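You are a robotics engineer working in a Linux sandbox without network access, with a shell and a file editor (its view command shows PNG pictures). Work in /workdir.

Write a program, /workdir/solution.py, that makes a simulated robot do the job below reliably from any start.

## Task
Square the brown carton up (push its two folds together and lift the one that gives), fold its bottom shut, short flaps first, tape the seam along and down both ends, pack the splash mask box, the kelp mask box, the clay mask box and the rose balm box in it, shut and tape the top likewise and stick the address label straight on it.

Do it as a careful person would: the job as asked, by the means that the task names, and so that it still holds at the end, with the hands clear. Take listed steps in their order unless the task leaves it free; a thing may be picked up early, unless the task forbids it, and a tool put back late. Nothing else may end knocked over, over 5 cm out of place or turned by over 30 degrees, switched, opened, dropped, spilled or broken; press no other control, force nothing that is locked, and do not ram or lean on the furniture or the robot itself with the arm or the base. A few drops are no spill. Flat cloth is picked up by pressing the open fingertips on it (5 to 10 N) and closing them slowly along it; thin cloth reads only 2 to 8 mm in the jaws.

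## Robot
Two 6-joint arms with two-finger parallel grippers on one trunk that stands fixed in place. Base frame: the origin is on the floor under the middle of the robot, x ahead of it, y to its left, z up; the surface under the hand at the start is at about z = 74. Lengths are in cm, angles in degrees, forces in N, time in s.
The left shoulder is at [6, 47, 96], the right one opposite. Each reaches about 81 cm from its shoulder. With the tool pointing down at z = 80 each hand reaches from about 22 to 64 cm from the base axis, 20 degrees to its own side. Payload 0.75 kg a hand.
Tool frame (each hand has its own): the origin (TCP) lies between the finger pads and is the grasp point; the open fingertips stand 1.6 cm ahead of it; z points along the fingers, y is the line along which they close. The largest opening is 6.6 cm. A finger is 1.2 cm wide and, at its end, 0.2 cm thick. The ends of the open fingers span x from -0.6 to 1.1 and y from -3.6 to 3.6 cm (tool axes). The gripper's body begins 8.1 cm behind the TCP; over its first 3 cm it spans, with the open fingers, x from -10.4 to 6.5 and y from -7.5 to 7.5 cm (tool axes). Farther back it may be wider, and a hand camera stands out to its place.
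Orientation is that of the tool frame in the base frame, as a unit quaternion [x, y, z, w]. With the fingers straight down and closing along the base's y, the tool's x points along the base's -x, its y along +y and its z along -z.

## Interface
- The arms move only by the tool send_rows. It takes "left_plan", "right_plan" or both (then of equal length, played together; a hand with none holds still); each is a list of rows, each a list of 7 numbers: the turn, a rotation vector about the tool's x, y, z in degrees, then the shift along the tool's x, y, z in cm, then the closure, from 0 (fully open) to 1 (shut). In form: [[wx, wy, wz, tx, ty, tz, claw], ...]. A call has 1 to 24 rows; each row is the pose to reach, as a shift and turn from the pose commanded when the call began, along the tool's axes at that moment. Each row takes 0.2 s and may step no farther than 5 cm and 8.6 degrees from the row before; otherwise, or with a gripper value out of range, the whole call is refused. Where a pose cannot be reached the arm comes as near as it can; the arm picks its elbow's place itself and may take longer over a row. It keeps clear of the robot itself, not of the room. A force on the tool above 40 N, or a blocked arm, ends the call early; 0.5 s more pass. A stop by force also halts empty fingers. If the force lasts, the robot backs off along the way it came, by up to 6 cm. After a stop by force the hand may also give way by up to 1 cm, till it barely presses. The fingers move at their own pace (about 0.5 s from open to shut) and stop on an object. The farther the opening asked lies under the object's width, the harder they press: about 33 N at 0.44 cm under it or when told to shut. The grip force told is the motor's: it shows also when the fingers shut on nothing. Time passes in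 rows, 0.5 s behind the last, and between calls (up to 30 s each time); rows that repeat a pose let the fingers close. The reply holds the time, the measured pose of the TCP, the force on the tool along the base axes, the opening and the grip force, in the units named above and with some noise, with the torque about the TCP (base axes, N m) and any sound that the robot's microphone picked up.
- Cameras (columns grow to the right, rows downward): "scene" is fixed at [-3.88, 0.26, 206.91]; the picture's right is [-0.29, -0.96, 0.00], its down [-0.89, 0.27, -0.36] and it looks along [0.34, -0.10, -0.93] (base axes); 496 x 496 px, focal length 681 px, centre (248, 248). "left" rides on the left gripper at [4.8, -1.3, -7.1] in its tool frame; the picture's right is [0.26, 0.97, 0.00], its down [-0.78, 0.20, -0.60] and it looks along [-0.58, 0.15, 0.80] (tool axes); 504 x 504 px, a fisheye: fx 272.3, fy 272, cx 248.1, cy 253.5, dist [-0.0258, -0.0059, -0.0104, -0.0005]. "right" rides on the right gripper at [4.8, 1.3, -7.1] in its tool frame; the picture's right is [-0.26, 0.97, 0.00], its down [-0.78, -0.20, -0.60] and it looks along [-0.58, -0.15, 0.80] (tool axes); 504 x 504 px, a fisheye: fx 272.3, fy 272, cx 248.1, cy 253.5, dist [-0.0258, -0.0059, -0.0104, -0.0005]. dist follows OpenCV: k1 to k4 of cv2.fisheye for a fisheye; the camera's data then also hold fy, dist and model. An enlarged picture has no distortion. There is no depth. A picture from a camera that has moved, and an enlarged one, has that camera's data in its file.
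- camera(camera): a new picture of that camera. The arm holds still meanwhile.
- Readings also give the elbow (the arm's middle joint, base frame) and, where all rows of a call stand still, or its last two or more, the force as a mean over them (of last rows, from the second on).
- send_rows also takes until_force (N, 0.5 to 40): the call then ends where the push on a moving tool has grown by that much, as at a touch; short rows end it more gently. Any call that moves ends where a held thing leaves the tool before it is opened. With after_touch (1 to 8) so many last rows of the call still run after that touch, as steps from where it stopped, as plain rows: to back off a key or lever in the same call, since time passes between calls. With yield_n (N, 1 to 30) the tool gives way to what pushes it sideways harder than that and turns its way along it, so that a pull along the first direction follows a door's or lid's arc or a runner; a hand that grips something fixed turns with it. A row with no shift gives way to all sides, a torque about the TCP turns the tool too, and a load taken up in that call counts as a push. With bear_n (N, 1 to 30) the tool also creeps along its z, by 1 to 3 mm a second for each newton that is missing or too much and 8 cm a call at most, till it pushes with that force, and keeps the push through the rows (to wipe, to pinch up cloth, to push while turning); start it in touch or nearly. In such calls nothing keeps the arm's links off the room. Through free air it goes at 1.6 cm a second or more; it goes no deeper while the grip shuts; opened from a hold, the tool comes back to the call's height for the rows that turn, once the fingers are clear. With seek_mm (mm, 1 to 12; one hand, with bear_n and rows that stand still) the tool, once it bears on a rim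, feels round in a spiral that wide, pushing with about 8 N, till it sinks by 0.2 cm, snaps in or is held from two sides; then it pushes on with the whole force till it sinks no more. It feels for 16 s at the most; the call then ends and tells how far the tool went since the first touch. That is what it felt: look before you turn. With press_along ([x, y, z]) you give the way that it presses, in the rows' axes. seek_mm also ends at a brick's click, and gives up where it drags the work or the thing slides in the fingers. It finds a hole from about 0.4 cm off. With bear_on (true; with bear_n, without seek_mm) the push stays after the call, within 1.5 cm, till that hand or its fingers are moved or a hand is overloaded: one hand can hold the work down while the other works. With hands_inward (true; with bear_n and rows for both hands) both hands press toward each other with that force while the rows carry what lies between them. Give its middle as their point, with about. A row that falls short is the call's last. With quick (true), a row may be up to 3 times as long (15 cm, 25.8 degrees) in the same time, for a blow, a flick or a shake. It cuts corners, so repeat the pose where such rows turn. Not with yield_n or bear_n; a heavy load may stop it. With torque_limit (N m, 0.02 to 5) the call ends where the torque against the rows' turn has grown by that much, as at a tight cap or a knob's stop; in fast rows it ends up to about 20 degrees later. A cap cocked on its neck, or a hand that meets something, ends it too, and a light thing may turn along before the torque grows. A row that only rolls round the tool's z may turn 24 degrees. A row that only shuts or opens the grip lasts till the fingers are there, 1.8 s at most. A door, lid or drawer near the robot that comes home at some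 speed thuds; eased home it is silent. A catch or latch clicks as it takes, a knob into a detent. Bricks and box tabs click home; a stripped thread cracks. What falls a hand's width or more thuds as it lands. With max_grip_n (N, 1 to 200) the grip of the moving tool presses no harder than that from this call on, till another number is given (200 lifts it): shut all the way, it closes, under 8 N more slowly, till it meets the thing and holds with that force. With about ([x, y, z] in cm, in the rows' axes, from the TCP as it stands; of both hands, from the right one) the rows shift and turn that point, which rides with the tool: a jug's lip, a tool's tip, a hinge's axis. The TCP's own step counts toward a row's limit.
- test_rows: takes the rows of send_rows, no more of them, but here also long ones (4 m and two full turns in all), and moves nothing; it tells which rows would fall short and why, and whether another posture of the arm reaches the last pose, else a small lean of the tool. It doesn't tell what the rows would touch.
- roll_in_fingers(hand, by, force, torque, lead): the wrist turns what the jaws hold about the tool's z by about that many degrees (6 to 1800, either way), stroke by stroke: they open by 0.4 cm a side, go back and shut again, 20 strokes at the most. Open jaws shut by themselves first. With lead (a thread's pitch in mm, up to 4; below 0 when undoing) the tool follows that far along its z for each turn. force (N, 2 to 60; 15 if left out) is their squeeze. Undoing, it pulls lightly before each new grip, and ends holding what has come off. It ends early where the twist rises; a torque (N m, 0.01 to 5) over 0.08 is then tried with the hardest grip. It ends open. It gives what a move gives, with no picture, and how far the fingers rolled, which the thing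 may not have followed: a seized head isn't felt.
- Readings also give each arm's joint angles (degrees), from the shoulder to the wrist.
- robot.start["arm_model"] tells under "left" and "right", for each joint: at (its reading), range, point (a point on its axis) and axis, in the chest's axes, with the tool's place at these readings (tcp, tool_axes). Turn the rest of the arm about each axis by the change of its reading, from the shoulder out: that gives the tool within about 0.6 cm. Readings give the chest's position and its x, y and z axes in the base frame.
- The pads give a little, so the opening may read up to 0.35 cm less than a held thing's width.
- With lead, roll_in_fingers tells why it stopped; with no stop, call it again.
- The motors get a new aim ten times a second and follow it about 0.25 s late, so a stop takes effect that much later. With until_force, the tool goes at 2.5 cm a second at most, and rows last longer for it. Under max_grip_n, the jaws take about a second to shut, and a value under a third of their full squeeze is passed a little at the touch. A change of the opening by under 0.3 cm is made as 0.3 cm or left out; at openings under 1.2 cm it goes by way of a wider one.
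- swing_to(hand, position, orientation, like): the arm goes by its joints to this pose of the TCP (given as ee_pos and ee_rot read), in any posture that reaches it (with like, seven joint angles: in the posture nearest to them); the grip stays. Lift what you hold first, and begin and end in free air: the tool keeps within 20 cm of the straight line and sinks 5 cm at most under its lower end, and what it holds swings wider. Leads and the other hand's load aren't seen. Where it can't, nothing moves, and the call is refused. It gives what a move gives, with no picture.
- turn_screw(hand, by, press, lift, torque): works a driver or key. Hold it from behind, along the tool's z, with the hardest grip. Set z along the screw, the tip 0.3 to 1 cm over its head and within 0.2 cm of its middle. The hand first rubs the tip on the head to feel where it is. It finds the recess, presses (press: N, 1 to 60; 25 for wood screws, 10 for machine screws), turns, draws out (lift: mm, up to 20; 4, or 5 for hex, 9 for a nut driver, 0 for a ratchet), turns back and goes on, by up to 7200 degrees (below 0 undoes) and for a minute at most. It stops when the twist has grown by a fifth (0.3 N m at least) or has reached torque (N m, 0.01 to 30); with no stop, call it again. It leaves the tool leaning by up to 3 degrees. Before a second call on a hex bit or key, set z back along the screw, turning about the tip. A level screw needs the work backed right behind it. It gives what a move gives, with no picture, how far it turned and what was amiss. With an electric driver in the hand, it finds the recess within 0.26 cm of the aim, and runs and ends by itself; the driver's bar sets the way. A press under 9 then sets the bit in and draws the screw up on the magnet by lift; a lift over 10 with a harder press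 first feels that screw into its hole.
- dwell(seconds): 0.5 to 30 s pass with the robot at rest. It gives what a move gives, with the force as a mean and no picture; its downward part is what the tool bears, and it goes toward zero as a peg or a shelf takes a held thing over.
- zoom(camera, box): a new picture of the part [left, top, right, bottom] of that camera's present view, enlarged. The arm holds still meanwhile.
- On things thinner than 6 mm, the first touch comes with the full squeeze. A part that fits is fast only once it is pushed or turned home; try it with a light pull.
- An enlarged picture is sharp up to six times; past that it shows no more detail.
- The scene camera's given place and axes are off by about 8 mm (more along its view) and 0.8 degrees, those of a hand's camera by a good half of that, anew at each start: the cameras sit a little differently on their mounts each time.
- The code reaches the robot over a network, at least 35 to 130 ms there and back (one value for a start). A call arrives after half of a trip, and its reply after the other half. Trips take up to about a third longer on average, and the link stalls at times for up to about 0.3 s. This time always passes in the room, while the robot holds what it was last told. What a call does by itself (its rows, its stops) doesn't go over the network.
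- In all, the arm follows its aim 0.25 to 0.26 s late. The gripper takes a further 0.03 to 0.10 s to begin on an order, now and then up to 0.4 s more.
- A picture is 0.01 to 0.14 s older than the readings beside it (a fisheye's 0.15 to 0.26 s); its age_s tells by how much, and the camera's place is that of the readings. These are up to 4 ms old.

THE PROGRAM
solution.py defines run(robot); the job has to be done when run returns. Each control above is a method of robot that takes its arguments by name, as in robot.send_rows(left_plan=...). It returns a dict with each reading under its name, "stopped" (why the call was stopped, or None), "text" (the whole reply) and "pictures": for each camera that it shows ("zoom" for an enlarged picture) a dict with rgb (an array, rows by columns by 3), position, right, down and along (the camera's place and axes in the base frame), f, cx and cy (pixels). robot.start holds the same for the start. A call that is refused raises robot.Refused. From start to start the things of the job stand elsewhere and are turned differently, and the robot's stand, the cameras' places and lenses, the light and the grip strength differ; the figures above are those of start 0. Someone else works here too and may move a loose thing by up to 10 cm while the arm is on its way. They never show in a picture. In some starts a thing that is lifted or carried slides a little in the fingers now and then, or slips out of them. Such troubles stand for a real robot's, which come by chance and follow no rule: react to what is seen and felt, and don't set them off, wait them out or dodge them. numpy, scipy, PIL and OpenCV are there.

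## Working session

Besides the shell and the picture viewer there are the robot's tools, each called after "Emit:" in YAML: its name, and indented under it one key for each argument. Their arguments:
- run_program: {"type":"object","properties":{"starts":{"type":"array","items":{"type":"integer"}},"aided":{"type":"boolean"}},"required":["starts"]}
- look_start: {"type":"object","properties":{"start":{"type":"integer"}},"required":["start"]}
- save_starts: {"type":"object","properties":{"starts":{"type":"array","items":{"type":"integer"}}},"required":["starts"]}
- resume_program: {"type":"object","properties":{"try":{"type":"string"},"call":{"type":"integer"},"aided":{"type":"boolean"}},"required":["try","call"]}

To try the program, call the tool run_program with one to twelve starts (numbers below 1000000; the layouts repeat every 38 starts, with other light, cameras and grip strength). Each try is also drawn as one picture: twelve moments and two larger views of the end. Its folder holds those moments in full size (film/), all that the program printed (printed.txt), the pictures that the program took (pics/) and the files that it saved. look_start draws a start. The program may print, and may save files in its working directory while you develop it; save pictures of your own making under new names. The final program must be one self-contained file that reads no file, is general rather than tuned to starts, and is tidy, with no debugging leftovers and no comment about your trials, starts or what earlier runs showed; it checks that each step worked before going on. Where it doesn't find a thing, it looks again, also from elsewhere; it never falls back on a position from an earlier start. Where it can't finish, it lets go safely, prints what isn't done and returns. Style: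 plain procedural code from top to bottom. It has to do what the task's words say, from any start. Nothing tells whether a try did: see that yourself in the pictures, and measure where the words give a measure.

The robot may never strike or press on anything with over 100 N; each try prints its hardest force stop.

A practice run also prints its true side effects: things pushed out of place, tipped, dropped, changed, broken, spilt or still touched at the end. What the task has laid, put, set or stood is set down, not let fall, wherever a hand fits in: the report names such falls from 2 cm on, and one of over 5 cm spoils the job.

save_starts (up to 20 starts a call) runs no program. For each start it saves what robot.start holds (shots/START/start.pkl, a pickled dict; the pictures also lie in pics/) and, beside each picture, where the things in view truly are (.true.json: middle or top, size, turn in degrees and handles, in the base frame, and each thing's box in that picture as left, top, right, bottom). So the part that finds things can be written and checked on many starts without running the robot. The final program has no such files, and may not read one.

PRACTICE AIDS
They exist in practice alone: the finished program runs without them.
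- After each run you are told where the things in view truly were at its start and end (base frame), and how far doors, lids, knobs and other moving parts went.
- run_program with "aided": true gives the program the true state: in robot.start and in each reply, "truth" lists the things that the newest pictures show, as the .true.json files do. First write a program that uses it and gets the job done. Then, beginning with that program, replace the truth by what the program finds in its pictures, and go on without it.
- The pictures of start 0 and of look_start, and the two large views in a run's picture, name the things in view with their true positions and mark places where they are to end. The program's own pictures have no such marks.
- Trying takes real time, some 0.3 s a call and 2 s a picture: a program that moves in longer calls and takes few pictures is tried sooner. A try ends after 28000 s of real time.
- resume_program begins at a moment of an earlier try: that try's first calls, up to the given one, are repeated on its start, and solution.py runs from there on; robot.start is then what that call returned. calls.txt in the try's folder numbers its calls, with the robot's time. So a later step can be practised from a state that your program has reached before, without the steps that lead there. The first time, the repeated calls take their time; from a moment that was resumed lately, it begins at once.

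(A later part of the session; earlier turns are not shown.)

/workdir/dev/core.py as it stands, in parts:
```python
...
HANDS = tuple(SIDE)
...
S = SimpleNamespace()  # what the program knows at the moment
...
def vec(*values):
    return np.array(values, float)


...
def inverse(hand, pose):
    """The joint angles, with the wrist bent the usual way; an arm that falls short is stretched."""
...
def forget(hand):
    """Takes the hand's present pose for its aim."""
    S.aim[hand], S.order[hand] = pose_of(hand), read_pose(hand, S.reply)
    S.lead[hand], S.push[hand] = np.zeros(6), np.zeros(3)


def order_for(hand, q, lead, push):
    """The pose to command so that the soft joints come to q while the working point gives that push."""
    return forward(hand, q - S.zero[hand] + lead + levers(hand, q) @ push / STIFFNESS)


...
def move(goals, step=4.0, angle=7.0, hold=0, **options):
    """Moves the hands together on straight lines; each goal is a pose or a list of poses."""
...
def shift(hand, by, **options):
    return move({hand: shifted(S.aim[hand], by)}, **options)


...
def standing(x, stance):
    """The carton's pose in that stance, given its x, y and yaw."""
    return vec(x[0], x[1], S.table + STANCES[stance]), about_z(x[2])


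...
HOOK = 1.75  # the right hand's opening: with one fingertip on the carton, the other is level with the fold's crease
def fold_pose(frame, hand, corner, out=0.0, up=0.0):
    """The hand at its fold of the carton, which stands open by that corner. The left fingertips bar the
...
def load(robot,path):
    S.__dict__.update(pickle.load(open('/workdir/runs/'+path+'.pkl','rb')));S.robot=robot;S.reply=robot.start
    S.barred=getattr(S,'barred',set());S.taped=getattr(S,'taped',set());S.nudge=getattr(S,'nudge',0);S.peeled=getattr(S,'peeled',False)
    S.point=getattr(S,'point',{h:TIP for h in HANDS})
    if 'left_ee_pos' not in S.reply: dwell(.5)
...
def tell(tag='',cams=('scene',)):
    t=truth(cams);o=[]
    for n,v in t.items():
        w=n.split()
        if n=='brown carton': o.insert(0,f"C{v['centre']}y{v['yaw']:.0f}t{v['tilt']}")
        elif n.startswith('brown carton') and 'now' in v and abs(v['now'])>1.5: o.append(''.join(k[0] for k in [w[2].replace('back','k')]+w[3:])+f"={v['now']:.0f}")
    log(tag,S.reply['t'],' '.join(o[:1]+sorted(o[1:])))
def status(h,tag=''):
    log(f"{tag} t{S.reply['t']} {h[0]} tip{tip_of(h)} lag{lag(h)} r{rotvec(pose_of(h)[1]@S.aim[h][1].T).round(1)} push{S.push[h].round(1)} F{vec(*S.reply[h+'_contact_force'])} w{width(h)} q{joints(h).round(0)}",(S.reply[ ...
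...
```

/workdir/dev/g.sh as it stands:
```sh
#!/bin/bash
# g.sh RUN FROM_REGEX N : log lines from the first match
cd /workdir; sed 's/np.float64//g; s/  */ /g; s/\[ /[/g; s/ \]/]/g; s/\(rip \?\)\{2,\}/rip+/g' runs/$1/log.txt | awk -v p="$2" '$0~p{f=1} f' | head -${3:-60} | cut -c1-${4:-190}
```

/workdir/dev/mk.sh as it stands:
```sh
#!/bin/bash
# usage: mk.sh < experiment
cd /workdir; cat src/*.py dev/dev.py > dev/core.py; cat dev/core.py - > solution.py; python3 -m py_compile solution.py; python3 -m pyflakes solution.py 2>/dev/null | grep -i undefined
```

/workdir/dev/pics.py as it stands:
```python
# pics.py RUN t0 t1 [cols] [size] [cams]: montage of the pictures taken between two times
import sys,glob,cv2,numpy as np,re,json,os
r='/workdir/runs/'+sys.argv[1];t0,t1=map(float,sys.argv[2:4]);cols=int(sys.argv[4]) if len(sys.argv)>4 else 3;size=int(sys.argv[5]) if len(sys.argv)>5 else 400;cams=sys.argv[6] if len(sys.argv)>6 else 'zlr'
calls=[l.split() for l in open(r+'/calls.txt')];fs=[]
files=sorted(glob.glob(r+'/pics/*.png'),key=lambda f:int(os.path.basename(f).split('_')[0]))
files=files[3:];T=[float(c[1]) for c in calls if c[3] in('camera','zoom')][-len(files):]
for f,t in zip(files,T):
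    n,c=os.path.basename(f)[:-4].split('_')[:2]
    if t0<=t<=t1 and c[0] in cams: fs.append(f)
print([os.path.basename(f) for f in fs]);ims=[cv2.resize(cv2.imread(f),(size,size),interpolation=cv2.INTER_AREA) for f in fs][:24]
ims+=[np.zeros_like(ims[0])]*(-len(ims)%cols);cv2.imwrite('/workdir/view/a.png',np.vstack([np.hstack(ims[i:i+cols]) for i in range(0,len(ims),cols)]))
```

```bash
cd /workdir; cat src/a_motion.py
```

```text
"""Sets a flat carton up, tapes its bottom, packs four boxes, tapes its top and labels it.

Lengths are in cm, angles in degrees, forces in N. All places are true places in the base frame:
the joints' zero errors and the cameras' mounts are measured first and allowed for from then on.
"""
from itertools import compress, permutations, product
from types import SimpleNamespace

import cv2
import numpy as np
from scipy.sparse import coo_matrix
from scipy.sparse.csgraph import connected_components
from scipy.linalg import block_diag
from scipy.spatial import ConvexHull
from scipy.spatial.transform import Rotation

X, Y, Z = np.eye(3)
TABLE = 74.0
SIDE = {'left': 1, 'right': -1}
HANDS = tuple(SIDE)
OTHER = {'left': 'right', 'right': 'left'}
S = SimpleNamespace()  # what the program knows at the moment


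class Failed(Exception):
    """A step that can't be finished."""


class Slipped(Failed):
    """A thing has slipped out of the fingers."""


# ---------------------------------------------------------------- geometry

def vec(*values):
    return np.array(values, float)


def norm(v):
    return float(np.linalg.norm(v))


def unit(v):
    return v / np.linalg.norm(v, axis=-1, keepdims=True)


def sin(angle):
    return np.sin(np.radians(angle))


def cos(angle):
    return np.cos(np.radians(angle))


def wrap(angle, period=360):
    return (angle + period / 2) % period - period / 2


def heading(yaw):
    return vec(cos(yaw), sin(yaw), 0)


def yaw_of(v):
    return float(np.degrees(np.arctan2(v[1], v[0])))


def turn(rotvec):
    return Rotation.from_rotvec(rotvec, degrees=True).as_matrix()


def rotvec(matrix):
    return Rotation.from_matrix(matrix).as_rotvec(degrees=True)


def about_x(angle):
    c, s = cos(angle), sin(angle)
    return np.array([[1, 0, 0], [0, c, -s], [0, s, c]])


def about_y(angle):
    c, s = cos(angle), sin(angle)
    return np.array([[c, 0, s], [0, 1, 0], [-s, 0, c]])


def about_z(angle):
    c, s = cos(angle), sin(angle)
    return np.array([[c, -s, 0], [s, c, 0], [0, 0, 1]])


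def tool(along, x):
    """The tool's axes with the fingers pointing `along` and the camera's side toward `x`."""
    z = unit(along)
    y = unit(np.cross(z, x))
    return np.column_stack([np.cross(y, z), y, z])


def jaws(along, y):
    """The tool's axes with the fingers pointing `along` and closing along `y`."""
    return tool(along, np.cross(y, along))


def by_tip(tip, axes):
    """The tool's pose that puts the middle of the fingertips at `tip`."""
    return tip - axes @ TIP, axes


def attach(frame, pose):
    return frame[0] + frame[1] @ pose[0], frame[1] @ pose[1]


def invert(pose):
    return -pose[1].T @ pose[0], pose[1].T


# ---------------------------------------------------------------- the arms

TIP = vec(0.25, 0, 1.6)
UPPER, FORE, WRIST = vec(5.95, 0, 30), 30.0, 20.0
REACH = norm(UPPER) + FORE
LIMITS = np.array([[-175, 175], [-104, 70], [2, 178], [-175, 175], [12, 126], [-175, 175]])
FRICTION = vec(0.33, 0.68, 0.52, 0.25, 0.25, 0.35)  # how far each joint trails its aim
STIFFNESS = vec(1.4, 5.4, 4.5, 0.68, 1.6, 0.4)  # N m a degree


def shoulder(hand):
    return vec(6, 47 * SIDE[hand], 96)


def chain(hand, q):
    """The tool's pose, the joints' axes and a point on each axis."""
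    s, base = -SIDE[hand], shoulder(hand)
    r1 = about_z(s * q[0])
    elbow = base + r1 @ about_y(q[1]) @ UPPER
    r3 = r1 @ about_y(q[1] + q[2])
    wrist = elbow + r3[:, 2] * FORE
    r4 = r3 @ about_z(s * q[3])
    axes = r4 @ about_y(q[4]) @ about_z(s * q[5])
    return ((wrist + axes[:, 2] * WRIST, axes),
            np.array([s * Z, r1[:, 1], r1[:, 1], s * r3[:, 2], r4[:, 1], s * axes[:, 2]]),
            np.array([base, base, elbow, wrist, wrist, wrist]))


def forward(hand, q):
    return chain(hand, q)[0]


def slack(hand, pose):
    """How much farther the arm could stretch at this pose."""
    return REACH - norm(pose[0] - WRIST * pose[1][:, 2] - shoulder(hand))


def inverse(hand, pose):
    """The joint angles, with the wrist bent the usual way; an arm that falls short is stretched."""
    s, upper = -SIDE[hand], norm(UPPER)
    w = pose[0] - WRIST * pose[1][:, 2] - shoulder(hand)
    d = min(norm(w), REACH - 0.5)
    crank = np.arctan2(UPPER[0], UPPER[2])
    q2 = np.arctan2(norm(w[:2]), w[2]) - np.arccos((upper ** 2 + d * d - FORE ** 2) / (2 * upper * d))
    q3 = np.arccos((d * d - upper ** 2 - FORE ** 2) / (2 * upper * FORE))
    m = (about_z(yaw_of(w)) @ about_y(np.degrees(q2 + q3))).T @ pose[1]
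    return np.degrees([s * np.arctan2(w[1], w[0]), q2 - crank, q3 + crank, s * np.arctan2(m[1, 2], m[0, 2]),
                       np.arccos(np.clip(m[2, 2], -1, 1)), s * np.arctan2(m[2, 1], -m[2, 0])])


def leeway(hand, poses):
    """How far the arm keeps from its limits on the way through these poses; 5 degrees count as 1 cm."""
    path = poses[:1] + [p for a, b in zip(poses, poses[1:]) for p in between(a, b, count_steps(a, b, 12, 25))]
    q = np.array([inverse(hand, pose) for pose in path])
    if np.abs(np.diff(q, axis=0)).max(initial=0) > 100:
        return -10
    return min((q - LIMITS[:, 0]).min() / 5, (LIMITS[:, 1] - q).min() / 5, *(slack(hand, pose) for pose in path))


def leaning(hand, tip, axes, spare=2.5, most=25):
    """The pose with the fingertips at `tip`, leant toward the shoulder as far as the reach asks for."""
    pivot = unit(np.cross(axes[:, 2], tip - shoulder(hand)))
    for angle in range(most + 1):
        pose = by_tip(tip, turn(angle * pivot) @ axes)
        if slack(hand, pose) > spare:
            break
    return pose


def levers(hand, q):
    """How the hand's working point shifts (m) for a radian of each joint."""
    (place, axes), joint_axes, points = chain(hand, q)
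    return np.cross(joint_axes, place + axes @ S.point[hand] - points) / 100


def read_joints(hand, reply):
    return np.delete(np.array(reply[hand + '_joint angles'], float), 2)


def read_pose(hand, reply):
    return vec(*reply[hand + '_ee_pos']), Rotation.from_quat(reply[hand + '_ee_rot']).as_matrix()


def true_pose(hand, reply, zero):
    """Where the tool is, given the joints' zero errors."""
    q = read_joints(hand, reply)
    (p, axes), (p0, axes0), (p1, axes1) = read_pose(hand, reply), forward(hand, q), forward(hand, q + zero)
    return p + p1 - p0, axes1 @ axes0.T @ axes


def joints(hand):
    return read_joints(hand, S.reply) + S.zero[hand]


def pose_of(hand):
    return true_pose(hand, S.reply, S.zero[hand])


def tip_of(hand):
    place, axes = pose_of(hand)
    return place + axes @ TIP


def lag(hand):
    """How far the hand's working point is from its aim."""
    place, axes = pose_of(hand)
    return S.aim[hand][0] - place + (S.aim[hand][1] - axes) @ S.point[hand]


def width(hand):
    return S.reply[hand + '_width']


def take(reply):
    S.reply = reply
    S.heard += reply.get('heard') or ''


def begin(robot):
    S.robot, S.reply, S.heard = robot, robot.start, ''
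    S.zero = {hand: np.zeros(6) for hand in HANDS}
    S.mount = {camera: np.zeros(6) for camera in HANDS + ('scene',)}
    S.claw, S.point = {hand: 0.0 for hand in HANDS}, {hand: TIP for hand in HANDS}
    S.load, S.hold, S.packed, S.carrying, S.home = {hand: [] for hand in HANDS}, {}, [], {}, None
    S.table, S.shape, S.spot, S.parts, S.stuck, S.taped, S.barred = TABLE, dict(SHAPES), {}, {}, [], set(), set()
    S.aim, S.order, S.lead, S.push, S.nudge, S.peeled = {}, {}, {}, {}, 0.0, False
    for hand in HANDS:
        forget(hand)


def forget(hand):
    """Takes the hand's present pose for its aim."""
    S.aim[hand], S.order[hand] = pose_of(hand), read_pose(hand, S.reply)
    S.lead[hand], S.push[hand] = np.zeros(6), np.zeros(3)


def order_for(hand, q, lead, push):
    """The pose to command so that the soft joints come to q while the working point gives that push."""
    return forward(hand, q - S.zero[hand] + lead + levers(hand, q) @ push / STIFFNESS)


def between(a, b, n):
    swing = rotvec(b[1] @ a[1].T)
    return [(a[0] + (b[0] - a[0]) * k / n, turn(swing * k / n) @ a[1]) for k in range(1, n + 1)]


def count_steps(a, b, step, angle):
    return max(1, int(np.ceil(max(norm(b[0] - a[0]) / step, norm(rotvec(b[1] @ a[1].T)) / angle) - 1e-6)))


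def send(paths, claws=None, pushes=None, **options):
    """Plays a list of poses for each hand together; pushes are eased in. False if it was stopped."""
    n = max(len(path) for path in paths.values())
    S.claw.update(claws or {})
    rows = {hand: [] for hand in paths}
    last = {hand: (inverse(hand, S.aim[hand]), S.order[hand]) for hand in paths}
    for k in range(n):
        now = {}
        for hand, path in paths.items():
            q = inverse(hand, path[min(k, len(path) - 1)])
            S.lead[hand] = np.clip(S.lead[hand] + 3 * (q - last[hand][0]), -FRICTION, FRICTION)
            if pushes and hand in pushes:
                S.push[hand] = S.push[hand] + (pushes[hand] - S.push[hand]) / (n - k)
            now[hand] = q, order_for(hand, q, S.lead[hand], S.push[hand])
        parts = max(count_steps(last[hand][1], now[hand][1], 4.9, 8.5) for hand in paths)
        for hand in paths:
            rows[hand] += between(last[hand][1], now[hand][1], parts)
        last = now
    for first in range(0, len(next(iter(rows.values()))), 24):
        plans, batch = {}, {hand: rows[hand][first:first + 24] for hand in paths}
        for hand in paths:
            place, axes = S.order[hand]
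            plans[hand + '_plan'] = [[*rotvec(axes.T @ a).tolist(), *(axes.T @ (p - place)).tolist(),
                                      float(S.claw[hand])] for p, a in batch[hand]]
        take(S.robot.send_rows(**plans, **options))
        S.order.update({hand: batch[hand][-1] for hand in paths})
        stopped = S.reply['stopped'] or any('out of reach' in key for key in S.reply)
        for hand in HANDS if stopped else ():
            forget(hand)
        for hand, name in S.carrying.items():
            if width(hand) < 1 or 'left the tool' in str(stopped):
                raise Slipped(f'the {name} slipped out of the fingers')
        if stopped:
            return False
    S.aim.update({hand: path[-1] for hand, path in paths.items()})
    return True


def move(goals, step=4.0, angle=7.0, hold=0, **options):
    """Moves the hands together on straight lines; each goal is a pose or a list of poses."""
    goals = {hand: goal if isinstance(goal, list) else [goal] for hand, goal in goals.items()}
    paths = {hand: [S.aim[hand]] for hand in goals}
    for poses in zip(*goals.values()):
        n = max(count_steps(path[-1], pose, step, angle) for path, pose in zip(paths.values(), poses))
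        for path, pose in zip(paths.values(), poses):
            path += between(path[-1], pose, n)
    return send({hand: path[1:] + path[-1:] * hold for hand, path in paths.items()}, **options)


def shifted(pose, by):
    return pose[0] + by, pose[1]


def shift(hand, by, **options):
    return move({hand: shifted(S.aim[hand], by)}, **options)


def grip(hand, claw):
    send({hand: [S.aim[hand]]}, {hand: claw})


def dwell(seconds):
    take(S.robot.dwell(seconds=seconds))


def settle(*hands, within=0.15, tries=3):
    """Takes up the lag of hands that stand in free air."""
    for _ in range(tries):
        off = [hand for hand in hands if norm(lag(hand)) > within
               or norm(rotvec(S.aim[hand][1] @ pose_of(hand)[1].T)) > 0.8]
        if not off:
            return
        for hand in off:
            q = inverse(hand, pose_of(hand))
            S.order[hand] = order_for(hand, q, S.lead[hand], S.push[hand])
            rest = inverse(hand, S.aim[hand]) - q
            S.lead[hand] = np.where(np.abs(rest) > 0.08, FRICTION * np.sign(rest), S.lead[hand])
        send({hand: [S.aim[hand]] for hand in off})


def go(goals, **options):
    """Moves through free air and ends on the spot."""
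    if not move(goals, **options):
        raise Failed('a hand met something on its way')
    settle(*goals)


def needed_push(hand, most):
    """The push that would take up the hand's lag."""
    arm = levers(hand, joints(hand))
    give = 100 * arm.T @ np.diag(np.radians(1 / STIFFNESS)) @ arm
    push = S.push[hand] + 0.8 * np.linalg.solve(give + 0.08 * np.eye(3), lag(hand))
    return push * min(1, most / (norm(push) + 1e-9))


def work(goals, most, step=1.0, angle=5.0):
    """Follows lists of poses against a load, with the push that it takes but `most` at the most."""
    for poses in zip(*goals.values()):
        if not move(dict(zip(goals, poses)), step, angle, pushes={h: needed_push(h, most) for h in goals}):
            return False
    return True


def ease(*hands):
    """Takes the push off."""
    send({hand: [S.aim[hand]] * 2 for hand in hands}, pushes={hand: np.zeros(3) for hand in hands})


def joint_path(hand, postures):
    """The poses on the way from the hand's aim through these postures, straight in the joints."""
    path, a = [], inverse(hand, S.aim[hand])
    for b in postures:
        n, part = 0, None
        while not part or any(count_steps(p, q, 4.2, 7.5) > 1 for p, q in zip(part, part[1:])):
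            n += 1 + n // 4
            part = [forward(hand, a + (b - a) * k / n) for k in range(n + 1)]
        path, a = path + part[1:], b
    return path


def swing(postures):
    """Goes through free air by the joints; each hand has a list of postures."""
    if not send({hand: joint_path(hand, own) for hand, own in postures.items()}):
        raise Failed('a hand met something on its way')
```

```bash
cd /workdir; dev/mk.sh <<'E'
def run(robot):
    load(robot,'112_start9/s1')
    S.claw['right']=1-HOOK/6.6;S.claw['left']=1
    for h in HANDS: forget(h)
    tell('a');status('right')
    zoom=robot.zoom(camera='scene',box=[150,150,400,400])
    frame=standing(vec(43.6,-19.9,-78),'on its side');frame=(frame[0],frame[1])
    S.aim['right']=fold_pose(frame,'right',134,-.1,-.44);S.push['right']=-4*Z
    S.order['right']=order_for('right',inverse('right',S.aim['right']),S.lead['right'],S.push['right'])
    for a in range(128,94,-8):
        move({'right':fold_pose(frame,'right',a,-.1,-.44)},step=.8,pushes={'right':-2*Z});status('right',a);tell('',('scene','right'))
    shift('right',3*Z,step=.5,pushes={'right':0*Z});status('right','up');tell('',('scene','right'))
    shift('right',8*Z);status('right','up');tell('',('scene','right'))
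E
python3 dev/pics.py 112_start9 400 446 4 320 zlrs; ls runs/112_start9/pics | tail -60 | head -30 | tr '\n' ' '
```

```text
['304_scene.png', '306_scene.png', '308_scene.png', '310_scene.png', '312_scene.png', '323_zoom.png', '324_left.png', '325_right.png']
302_scene.json 302_scene.png 304_scene.json 304_scene.png 306_scene.json 306_scene.png 308_scene.json 308_scene.png 310_scene.json 310_scene.png 312_scene.json 312_scene.png 323_zoom.json 323_zoom.png 324_left.json 324_left.png 325_right.json 325_right.png 332_zoom.json 332_zoom.png 333_left.json 333_left.png 334_right.json 334_right.png 353_zoom.json 353_zoom.png 354_left.json 354_left.png 355_right.json 355_right.png 
```

View /workdir/view/a.png

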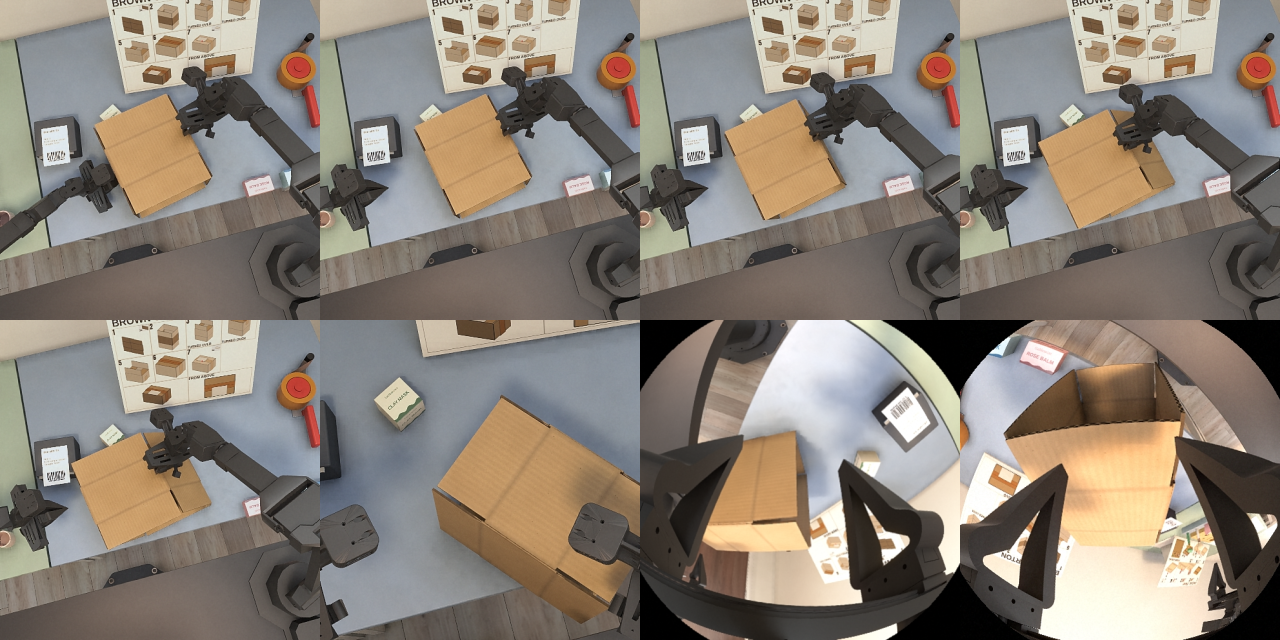

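Emit:
resume_program:
  try: "112_start9"
  call: 275
  aided: true

```text
start 9: the program ran to its end; ended at 440 s after 23 calls; force stops 0; side effects: order carton right is still touched; picture: runs/113_start9/film.png
truly, at the start (base frame, cm): brown carton middle [45.2, -33.2, 74.2], turned -79.0 degrees; splash mask box middle [36.7, -11.5, 76.3], turned -5.0 degrees; brown carton inside top [40.3, -34.1, 81.8], turned -79.0 degrees; kelp mask box middle [58.1, -8.1, 75.8], turned 170.0 degrees; clay mask box middle [42.9, 2.9, 76.3], turned -45.0 degrees; rose balm box middle [32.9, 10.0, 75.6], turned -100.0 degrees; address label middle [54.6, 7.0, 81.5], turned -96.0 degrees; brown carton back bottom flap middle [38.8, -49.7, 75.1], turned to 0.0 degrees (shut 90.0, open 0.0); brown carton back wall middle [48.0, -47.9, 75.1], turned to 178.0 degrees (shut 90.0, open 0.0); small pink bowl middle [38.2, 26.7, 75.8], turned -90.0 degrees; brown carton front bottom flap middle [36.0, -34.9, 74.2], turned to 0.0 degrees (shut 90.0, open 0.0); label feeder middle [57.2, 6.7, 77.7], turned -96.0 degrees; brown carton left bottom flap middle [35.7, -31.4, 74.8], turned to 0.0 degrees (shut 90.0, open 0.0); brown carton left wall middle [44.5, -29.7, 74.8], turned to 2.0 degrees (shut 90.0, open 0.0); brown carton back top flap middle [57.2, -46.2, 75.1], turned to 0.0 degrees (shut 90.0, open 0.0); brown carton front top flap middle [54.4, -31.4, 74.2], turned to 0.0 degrees (shut 90.0, open 0.0)
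truly, at the end (base frame, cm): brown carton middle [45.3, -30.5, 80.8], turned -77.0 degrees; splash mask box middle [28.9, -63.1, 76.3], turned 90.0 degrees; brown carton inside top [39.5, -27.1, 87.0], turned -77.0 degrees; kelp mask box middle [32.1, -79.3, 75.8], turned 0.0 degrees; clay mask box middle [60.7, -10.8, 76.3], turned -60.0 degrees; rose balm box middle [29.2, -47.9, 75.6], turned 91.0 degrees; address label middle [54.6, 7.0, 81.5], turned -96.0 degrees; brown carton right wall middle [46.2, -34.4, 93.4], turned to 93.0 degrees (shut 90.0, open 0.0); brown carton back wall middle [43.3, -20.9, 92.6], turned to 87.0 degrees (shut 90.0, open 0.0); brown carton right top flap middle [55.0, -32.5, 93.3], turned to 0.0 degrees (shut 90.0, open 0.0); brown carton right bottom flap middle [37.5, -36.3, 93.5], turned to 0.0 degrees (shut 90.0, open 0.0); brown carton back top flap middle [52.5, -18.9, 92.5], turned to 0.0 degrees (shut 90.0, open 0.0); brown carton back bottom flap middle [34.1, -22.8, 92.6], turned to 0.0 degrees (shut 90.0, open 0.0); brown carton front top flap middle [54.5, -28.5, 80.7], turned to 1.0 degrees (shut 90.0, open 0.0); brown carton front bottom flap middle [36.1, -32.5, 80.9], turned to 0.4 degrees (shut 90.0, open 0.0); brown carton left wall middle [42.4, -17.0, 80.0], turned to 93.0 degrees (shut 90.0, open 0.0)
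truly, parts that move: brown carton back bottom flap turns from 90 (shut) to 0 (open) degrees: 0 at the start, 0 to 0 on the way, 0 at the end; brown carton back wall turns from 90 (shut) to 0 (open) degrees: 178 at the start, 45 to 178 on the way, 87 at the end; brown carton front bottom flap turns from 90 (shut) to 0 (open) degrees: 0 at the start, 0 to 0.5 on the way, 0.4 at the end; brown carton left bottom flap turns from 90 (shut) to 0 (open) degrees: 0 at the start, 0 to 0 on the way, 0 at the end; brown carton left wall turns from 90 (shut) to 0 (open) degrees: 2 at the start, 2 to 135 on the way, 93 at the end; brown carton back top flap turns from 90 (shut) to 0 (open) degrees: 0 at the start, 0 to 0 on the way, 0 at the end; brown carton front top flap turns from 90 (shut) to 0 (open) degrees: 0 at the start, 0 to 1 on the way, 1 at the end; brown carton left top flap turns from 90 (shut) to 0 (open) degrees: 0 at the start, 0 to 0 on the way, 0 at the end
```

```bash
cd /workdir; dev/g.sh 113_start9 '^a' 30 170; python3 dev/pics.py 113_start9 0 1000 4 400 r
```

```text
a 429.4 C[44.2, -21.4, 74.2]y-79t0 kw=45 lw=135 rw=135
 t429.4 r tip[44.17 -21.09 85.31] lag[0. 0. 0.] r[0. 0. 0.] push[0. 0. 0.] F[-2.4 -5. 14.3] w1.73 q[23. 25. 97. 30. 56. -5.] 
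128 t430.6 r tip[43.87 -21.42 85.46] lag[-0.04 0.41 0.41] r[-0.8 -0.6 0.8] push[0. 0. -2.] F[1.5 1. 1.1] w1.73 q[23. 25. 97. 30. 57. -6.] 
 430.6 C[43.8, -21.6, 74.2]y-77t0 kw=46 lw=134 rw=134
120 t432.1 r tip[44.03 -23.15 86.39] lag[0.16 0.45 0.64] r[-1.2 -0.1 0.6] push[0. 0. -2.] F[2. 1. 0.] w1.77 q[21. 23. 98. 29. 59. -7.] 
 432.1 C[43.7, -22.3, 74.2]y-76t0 kw=51 lw=129 rw=129
112 t433.6 r tip[44.28 -24.94 87.15] lag[0.3 0.41 0.79] r[-1.3 0.2 0.4] push[0. 0. -2.] F[2.1 1.3 0.3] w1.77 q[18. 22. 98. 28. 61. -8.] 
 433.6 C[43.7, -23.1, 74.2]y-76t0 kw=56 lw=124 rw=124
104 t435.0 r tip[44.69 -26.98 87.77] lag[0.31 0.52 0.81] r[-1. 0.3 0.7] push[0. 0. -2.] F[1.6 1.1 -0.3] w1.77 q[15. 21. 98. 28. 63. -11.] 
 435.0 C[43.7, -24.3, 74.3]y-77t1 kw=60 lw=120 rw=120
96 t436.5 r tip[45.12 -28.94 88.11] lag[0.3 0.48 0.84] r[-1. 0.2 0.5] push[0. 0. -2.] F[0.4 0.5 -0.9] w1.77 q[13. 21. 98. 28. 65. -13.] 
 436.5 C[44.1, -25.6, 74.3]y-77t1 kw=63 lw=117 rw=117
up t438.6 r tip[45.29 -28.9 91.37] lag[0.13 0.44 0.58] r[-0.8 -0. 0.3] push[0. 0. 0.] F[-0.2 0.3 -0.6] w1.77 q[12. 18. 95. 27. 69. -10.] 
 438.6 C[44.4, -26.0, 76.0]y-77t9 kw=71 lw=109 rw=109
up t439.8 r tip[45.25 -28.96 99.24] lag[0.17 0.49 0.71] r[-0.8 0. -0.4] push[0. 0. 0.] F[0.2 -0.1 -2.7] w1.79 q[12. 14. 86. 26. 81. -3.] 
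 439.8 C[45.3, -30.5, 80.8]y-77t37 kw=87 lw=93 rw=93
['321_right.png', '324_right.png', '327_right.png', '330_right.png', '333_right.png', '336_right.png', '339_right.png']
```

View /workdir/view/a.png

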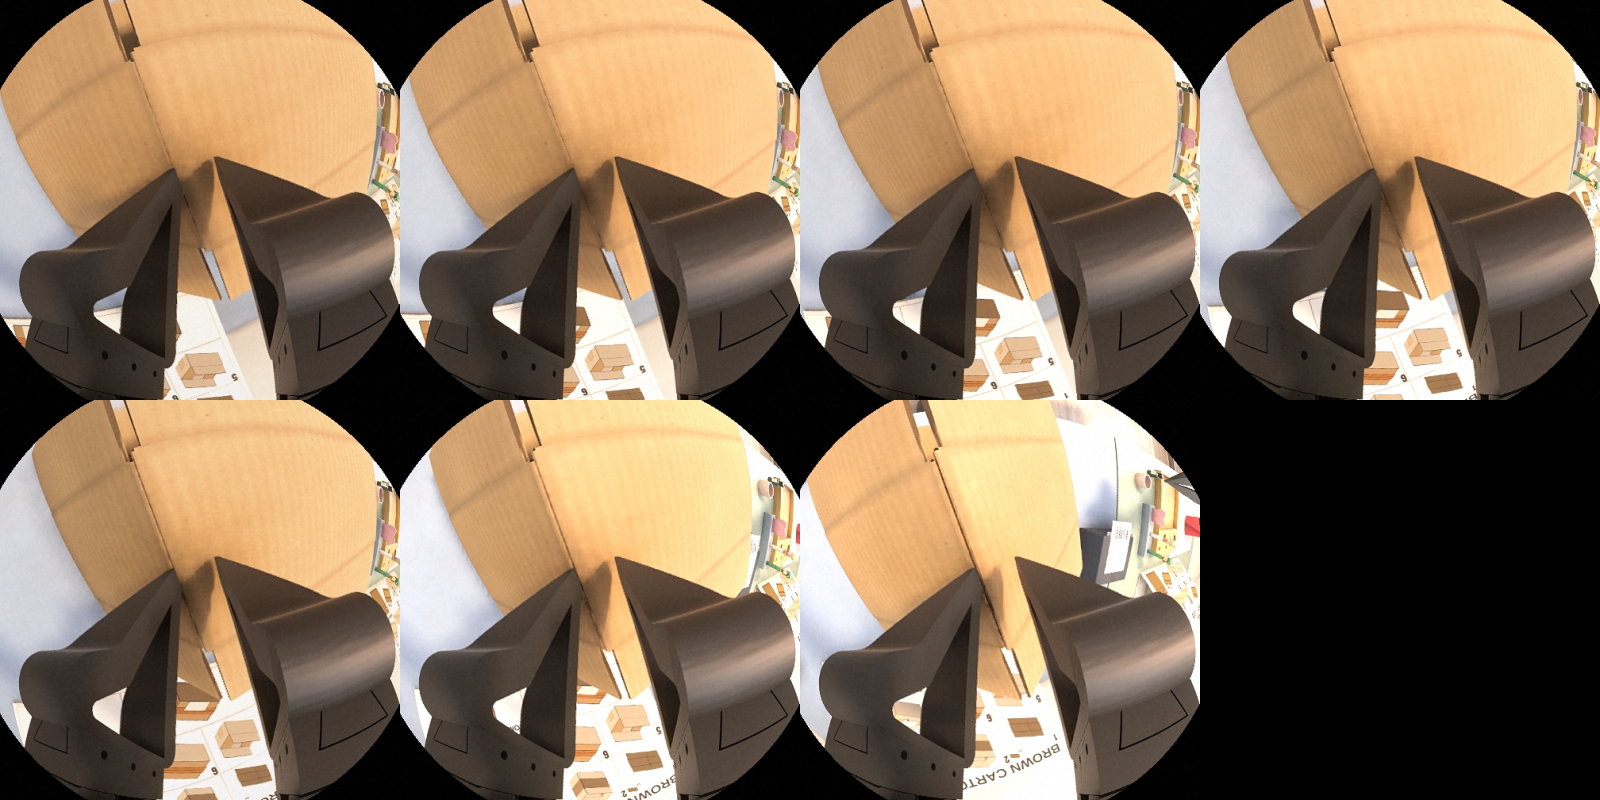

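```bash
cd /workdir; sed -n '/^def fold_pose/,/^def standing_way/p' dev/src_ctx14a/f_carton.py | head -75; grep -n "^LENGTH\|^BREADTH\|CARD *=" src/*.py; for r in 110_start4 110_start28; do dev/g.sh $r '^bears' 10 150; done; python3 -c "
import pickle
for r in (33,6,28,1,22,9): print(r,pickle.load(open(f'/workdir/runs/112_start{r}/s1.pkl','rb'))['table'])" 2>&1 | tail -6
```

```text
def fold_pose(frame, hand, corner, out=0.0, up=0.0):
    """A fingertip against the hand's fold of the carton, which stands open by that corner."""
    s = SIDE[hand]
    if hand == 'left':
        pitch, lift, fold = np.interp(corner, (35, 60), (72, 44)), 0.05, -LENGTH / 2 * X
    else:
        pitch, lift = np.interp(corner, (14, 45), (70, 64)), np.interp(corner, (14, 45), (0.48, 0.4))
        fold = LENGTH / 2 * X + BREADTH * vec(cos(corner), 0, sin(corner) - sin(2))
    tip = fold - s * (0.95 + out) * X + (0.85 * cos(pitch) + up + lift) * Z
    axes = tool(s * cos(pitch) * X - sin(pitch) * Z, -s * X)
    return leaning(hand, frame[0] + frame[1] @ tip, frame[1] @ axes, 1.5, 12)


def hardest_squeeze(frame):
    """The push on the folds that winds no joint up by more than 6.2 degrees."""
    return 6.2 / max(np.abs(levers(hand, inverse(hand, fold_pose(frame, hand, 2))) @ frame[1][:, 0] / STIFFNESS).max()
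                     for hand in HANDS)


def touch_table(poses):
    """How far over these poses the hands meet the table."""
    go({hand: shifted(pose, 1.2 * Z) for hand, pose in poses.items()})
    move({hand: shifted(pose, -0.4 * Z) for hand, pose in poses.items()}, step=0.3, hold=2,
         pushes={hand: -3 * Z for hand in poses})
    found = {hand: tip_of(hand) - pose[0] - pose[1] @ TIP for hand, pose in poses.items()}
    move({hand: shifted(pose, 1.2 * Z) for hand, pose in poses.items()}, pushes={hand: 0 * Z for hand in poses})
    return {hand: offset[2] for hand, offset in found.items()}


LIFT = (2, 4, 7, 10, 14, 20, 30, 45, 60, 75, 86), (16, 16, 16, 16, 14, 10, 8, 6, 6, 5, 4)  # corners and pushes


def bend_over(frame, out, up):
    """The right fingertip bears on the top corner and takes the walls far past square, so that they
    spring back to square."""
    u = frame[1][:, 0]
    move({'right': fold_pose(frame, 'right', 90, out, up - 0.6)}, step=0.3, hold=2, pushes={'right': -3 * u - 6 * Z})
    status('right', 'bears'); tell() #dev
    move({'left': [fold_pose(frame, 'left', 86, 3, 1), fold_pose(frame, 'left', 86, 12, 18)]}, pushes={'left': 0 * Z})
    status('right', 'alone'); tell() #dev
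    for corner, along, down in ((100, 2.5, 6), (115, 1.5, 5), (134, 0, 4)):
        move({'right': [fold_pose(frame, 'right', a, out, up - 0.5 * (corner < 120)) for a in (corner - 7, corner)]},
             step=0.8, pushes={'right': -along * u - down * Z})
        status('right', corner); tell() #dev
    dwell(20)
    move({'right': [fold_pose(frame, 'right', a, out, up) for a in range(128, 94, -8)]}, step=0.8,
         pushes={'right': -2 * Z})
    shift('right', 3 * Z, step=0.5, pushes={'right': 0 * Z})


def lift_fold():
    """Pushes the carton's two folds together and lifts the right one till the walls stand square."""
    for hand in HANDS:
        grip(hand, 1)
        travel(hand, fold_pose(carton_frame(), hand, 2, 2, 9))
    seen, first = S.spot['carton'], S.corner if S.corner > 6 else 2
    if not confirm('carton', glance(carton_frame()[0], 28, *HANDS)) or norm(S.spot['carton'] - seen) > 2:
        return
    frame = carton_frame()
    u, most = frame[1][:, 0], hardest_squeeze(frame)
    level = touch_table({'left': fold_pose(frame, 'left', 2, 1.5, -0.05),
                         'right': fold_pose(frame, 'right', 2, 1.5, -0.48)})
    level['right'] += S.nudge
    go({hand: fold_pose(frame, hand, first, 1.2, level[hand]) for hand in HANDS}, step=0.4)
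    move({hand: fold_pose(frame, hand, first, -1, level[hand]) for hand in HANDS}, step=0.3, hold=1,
         pushes={'left': -2.5 * Z})
    out = {hand: -1 + SIDE[hand] * lag(hand) @ u if first == 2 else -0.5 for hand in HANDS}
    log('level', vec(*level.values()), 'out', vec(*out.values()), 'most %.1f' % most) #dev
    corners, spans = [first] + [corner for corner in LIFT[0] if corner > first], []
    for corner in corners:
        goals = {hand: fold_pose(frame, hand, corner, out[hand], level[hand]) for hand in HANDS}
        push = min(most, np.interp(corner, *LIFT)) * unit(goals['left'][0] - goals['right'][0])
        moved = move(goals, step=0.5 if corner < 20 else 1, angle=4, hold=3 * (corner == first),
                     pushes={'left': -(push @ u) * u - 5 * Z, 'right': push})
        spans.append((lag('left') - lag('right')) @ u)
bears t415.0 r tip[42.24 -32.03 89.32] lag[-0.08 -0.4 -0.75] r[0.8 -0.6 -0.6] push[-0.4 3. -6.] F[-1.4 -2.8 18.2] w0.0 q[8. 12. 109. 31. 62. -105.] 
 415.0 C[40.6, -20.6, 74.5]y-81t2 kw=88 lw=92 rw=92
alone t416.8 r tip[42.24 -31.94 89.34] lag[-0.08 -0.49 -0.77] r[0.9 -0.7 -0.7] push[-0.4 3. -6.] F[-2.1 -3.4 19.] w0.0 q[9. 12. 109. 31. 62. -105.] 
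 416.8 C[40.6, -20.6, 74.2]y-81t0 kw=90 lw=90 rw=90
100 t418.2 r tip[41.76 -28.96 89.09] lag[0.04 -0.91 -0.64] r[0.9 -0.5 0.3] push[-0.4 2.5 -6.] F[-2.6 1.4 15.4] w0.0 q[13. 12. 109. 31. 60. -102.] 
 418.2 C[40.6, -20.6, 74.2]y-81t0 kw=78 lw=102 rw=102
115 t420.0 r tip[41.49 -26.08 87.12] lag[-0.22 -0.12 0.16] r[-0.6 -0.3 0.1] push[-0.2 1.5 -5.] F[0. -0.8 2.2] w0.0 q[18. 15. 108. 31. 56. -98.] 
 420.0 C[40.6, -20.3, 74.2]y-81t0 kw=64 lw=116 rw=116
134 t422.1 r tip[40.88 -22.78 84.55] lag[-0.2 0.6 0.45] r[-1.1 0.3 -0.3] push[0. 0. -4.] F[-2.4 -0.7 1.9] w0.0 q[23. 19. 108. 32. 51. -95.] 
 422.1 C[40.4, -19.8, 74.2]y-81t0 kw=49 lw=131 rw=131
bears t410.2 r tip[41.78 -26.95 89.5] lag[-0.27 -0.55 -0.79] r[0.7 -1. -0.1] push[0.7 2.9 -6.] F[-3. -3.3 14.2] w0.0 q[18. 7. 115. 31. 47. -79.] 
 410.2 C[43.4, -16.2, 74.5]y-102t2 kw=85 lw=95 rw=95
alone t412.1 r tip[41.82 -26.77 89.5] lag[-0.31 -0.72 -0.79] r[0.9 -1.1 -0.4] push[0.7 2.9 -6.] F[-2.6 -0.6 13.5] w0.0 q[18. 7. 115. 32. 46. -79.] 
 412.1 C[43.4, -16.2, 74.2]y-102t0 kw=86 lw=94 rw=94
100 t413.5 r tip[42.32 -24.35 89.21] lag[-0.22 -0.63 -0.62] r[0.6 -1. 0.1] push[0.6 2.4 -6.] F[-0.3 0.3 11.3] w0.0 q[22. 10. 112. 31. 46. -75.] 
 413.5 C[43.4, -16.2, 74.2]y-102t0 kw=77 lw=103 rw=103
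115 t415.3 r tip[42.93 -21.17 87.19] lag[0.01 -0.2 0.22] r[-0.8 -0.3 0.5] push[0.3 1.5 -5.] F[0.2 -1.8 2.4] w0.0 q[26. 16. 108. 29. 44. -70.] 
 415.3 C[43.4, -16.0, 74.2]y-102t0 kw=62 lw=118 rw=118
134 t417.3 r tip[43.65 -17.85 84.4] lag[0.21 0.44 0.73] r[-1.3 0.3 0.3] push[0. 0. -4.] F[-2.7 -1.2 2.2] w0.0 q[30. 22. 104. 28. 41. -67.] 
 417.3 C[43.5, -15.5, 74.2]y-102t0 kw=46 lw=134 rw=134
33 73.69875624718354
6 74.09412659267163
28 74.22339683942307
1 74.27838047126683
22 74.05348669291935
9 73.88352224111078
```

```bash
cd /workdir; dev/g.sh 112_start1 '^level' 12 170; grep -n "LENGTH, \|def carton_parts" -A22 src/d_things.py | sed -n 1,75p
```

```text
level [0.19 -0.22] out [-1.17 -0.51] most 15.6 2 1.8
lift fails 2 tilts False [-8.68] 0.0
 t304.5 l tip[42.06 -4.06 75.63] lag[6. 5.34 -0.9] r[-2.5 2. -5.3] push[-5.6 -14.5 -5.] F[-2.4 1. -0.4] w0.0 q[48. 65. 39. 21. 68. -75.] 
 t304.5 r tip[35.6 -30.01 75.43] lag[-0.27 -1.54 -0.32] r[0.7 -0.9 1.] push[5.5 14.6 -2.1] F[-1. -0.7 -1.7] w1.8 q[22. 19. 132. 34. 21. 12.] 
 304.5 C[45.1, -6.3, 74.2]y-111t0 kw=178 lw=2 rw=2
see 317.8 [44.89 -6.47 -111.09] corner 1.1 [0. 0. 0. 0.] 0.51
 true 317.8 kw=178 lw=2
squaring room 1.2
shift rose balm box left [53.13 17.98 1.04] [50.21 20.79 210.] lasting
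confirm 335.4 rose b True [53.19 17.99 0.61] d [0.06 0.01 -0.43] 0.65
confirm 358.2 rose b True [50.26 20.64 210.07] d [0.05 -0.14 0.07] 0.66
confirm 369.6 carton True [44.89 -6.45 -111.08] d [0. 0.02 0.01] 0.53
17:CARD, LENGTH, BREADTH, FLAP = 0.37, 22.0, 14.9, 7.55
18-HINGE = (5.55, 5.2)  # from the carton's middle to the creases of its long and its short flaps
19:WALLS = [cuboid(size + CARD, CARD, 2 * hinge) for size, hinge in zip((LENGTH, BREADTH), HINGE)]
20:FLAPS = [block((0.3 - size / 2, size / 2 - 0.3), (-CARD / 2, CARD / 2), (0, FLAP)) for size in (LENGTH, BREADTH)]
21-OPEN, SHUT = (0,) * 4, (90,) * 4
22-
23-
24:def carton_parts(corner, upper, lower):
25-    """Walls, upper flaps and lower flaps round the carton's middle, with x along it and z through it;
26-    each four begin at -y and go round by +x."""
27-    half, side = LENGTH / 2 * X, BREADTH / 2 * heading(corner)
28-    rim = [-half - side, half - side, half + side, side - half]
29-    walls, flaps = [], {1: [], -1: []}
30-    for k in range(4):
31-        axes = about_z(yaw_of(rim[(k + 1) % 4] - rim[k]))
32-        middle = (rim[k] + rim[(k + 1) % 4] - CARD * axes[:, 1]) / 2
33-        walls.append((WALLS[k % 2], middle, axes))
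34-        for end, angle in ((1, upper[k]), (-1, lower[k])):
35-            along = end * Z * cos(angle) + axes[:, 1] * sin(angle)
36-            flaps[end].append((FLAPS[k % 2], middle + end * HINGE[k % 2] * Z, tool(along, axes[:, 0])))
37-    return walls + flaps[1] + flaps[-1]
38-
39-
40-def lying(corner):
41-    """The carton on its side, with the middle of the wall that it lies on for its origin."""
42-    return placed(carton_parts(corner, OPEN, OPEN), BREADTH / 2 * vec(cos(corner), 0, sin(corner)) + CARD * Z,
43-                  np.column_stack([X, Z, -Y]))
44-
45-
46-def box_shape(size):
```

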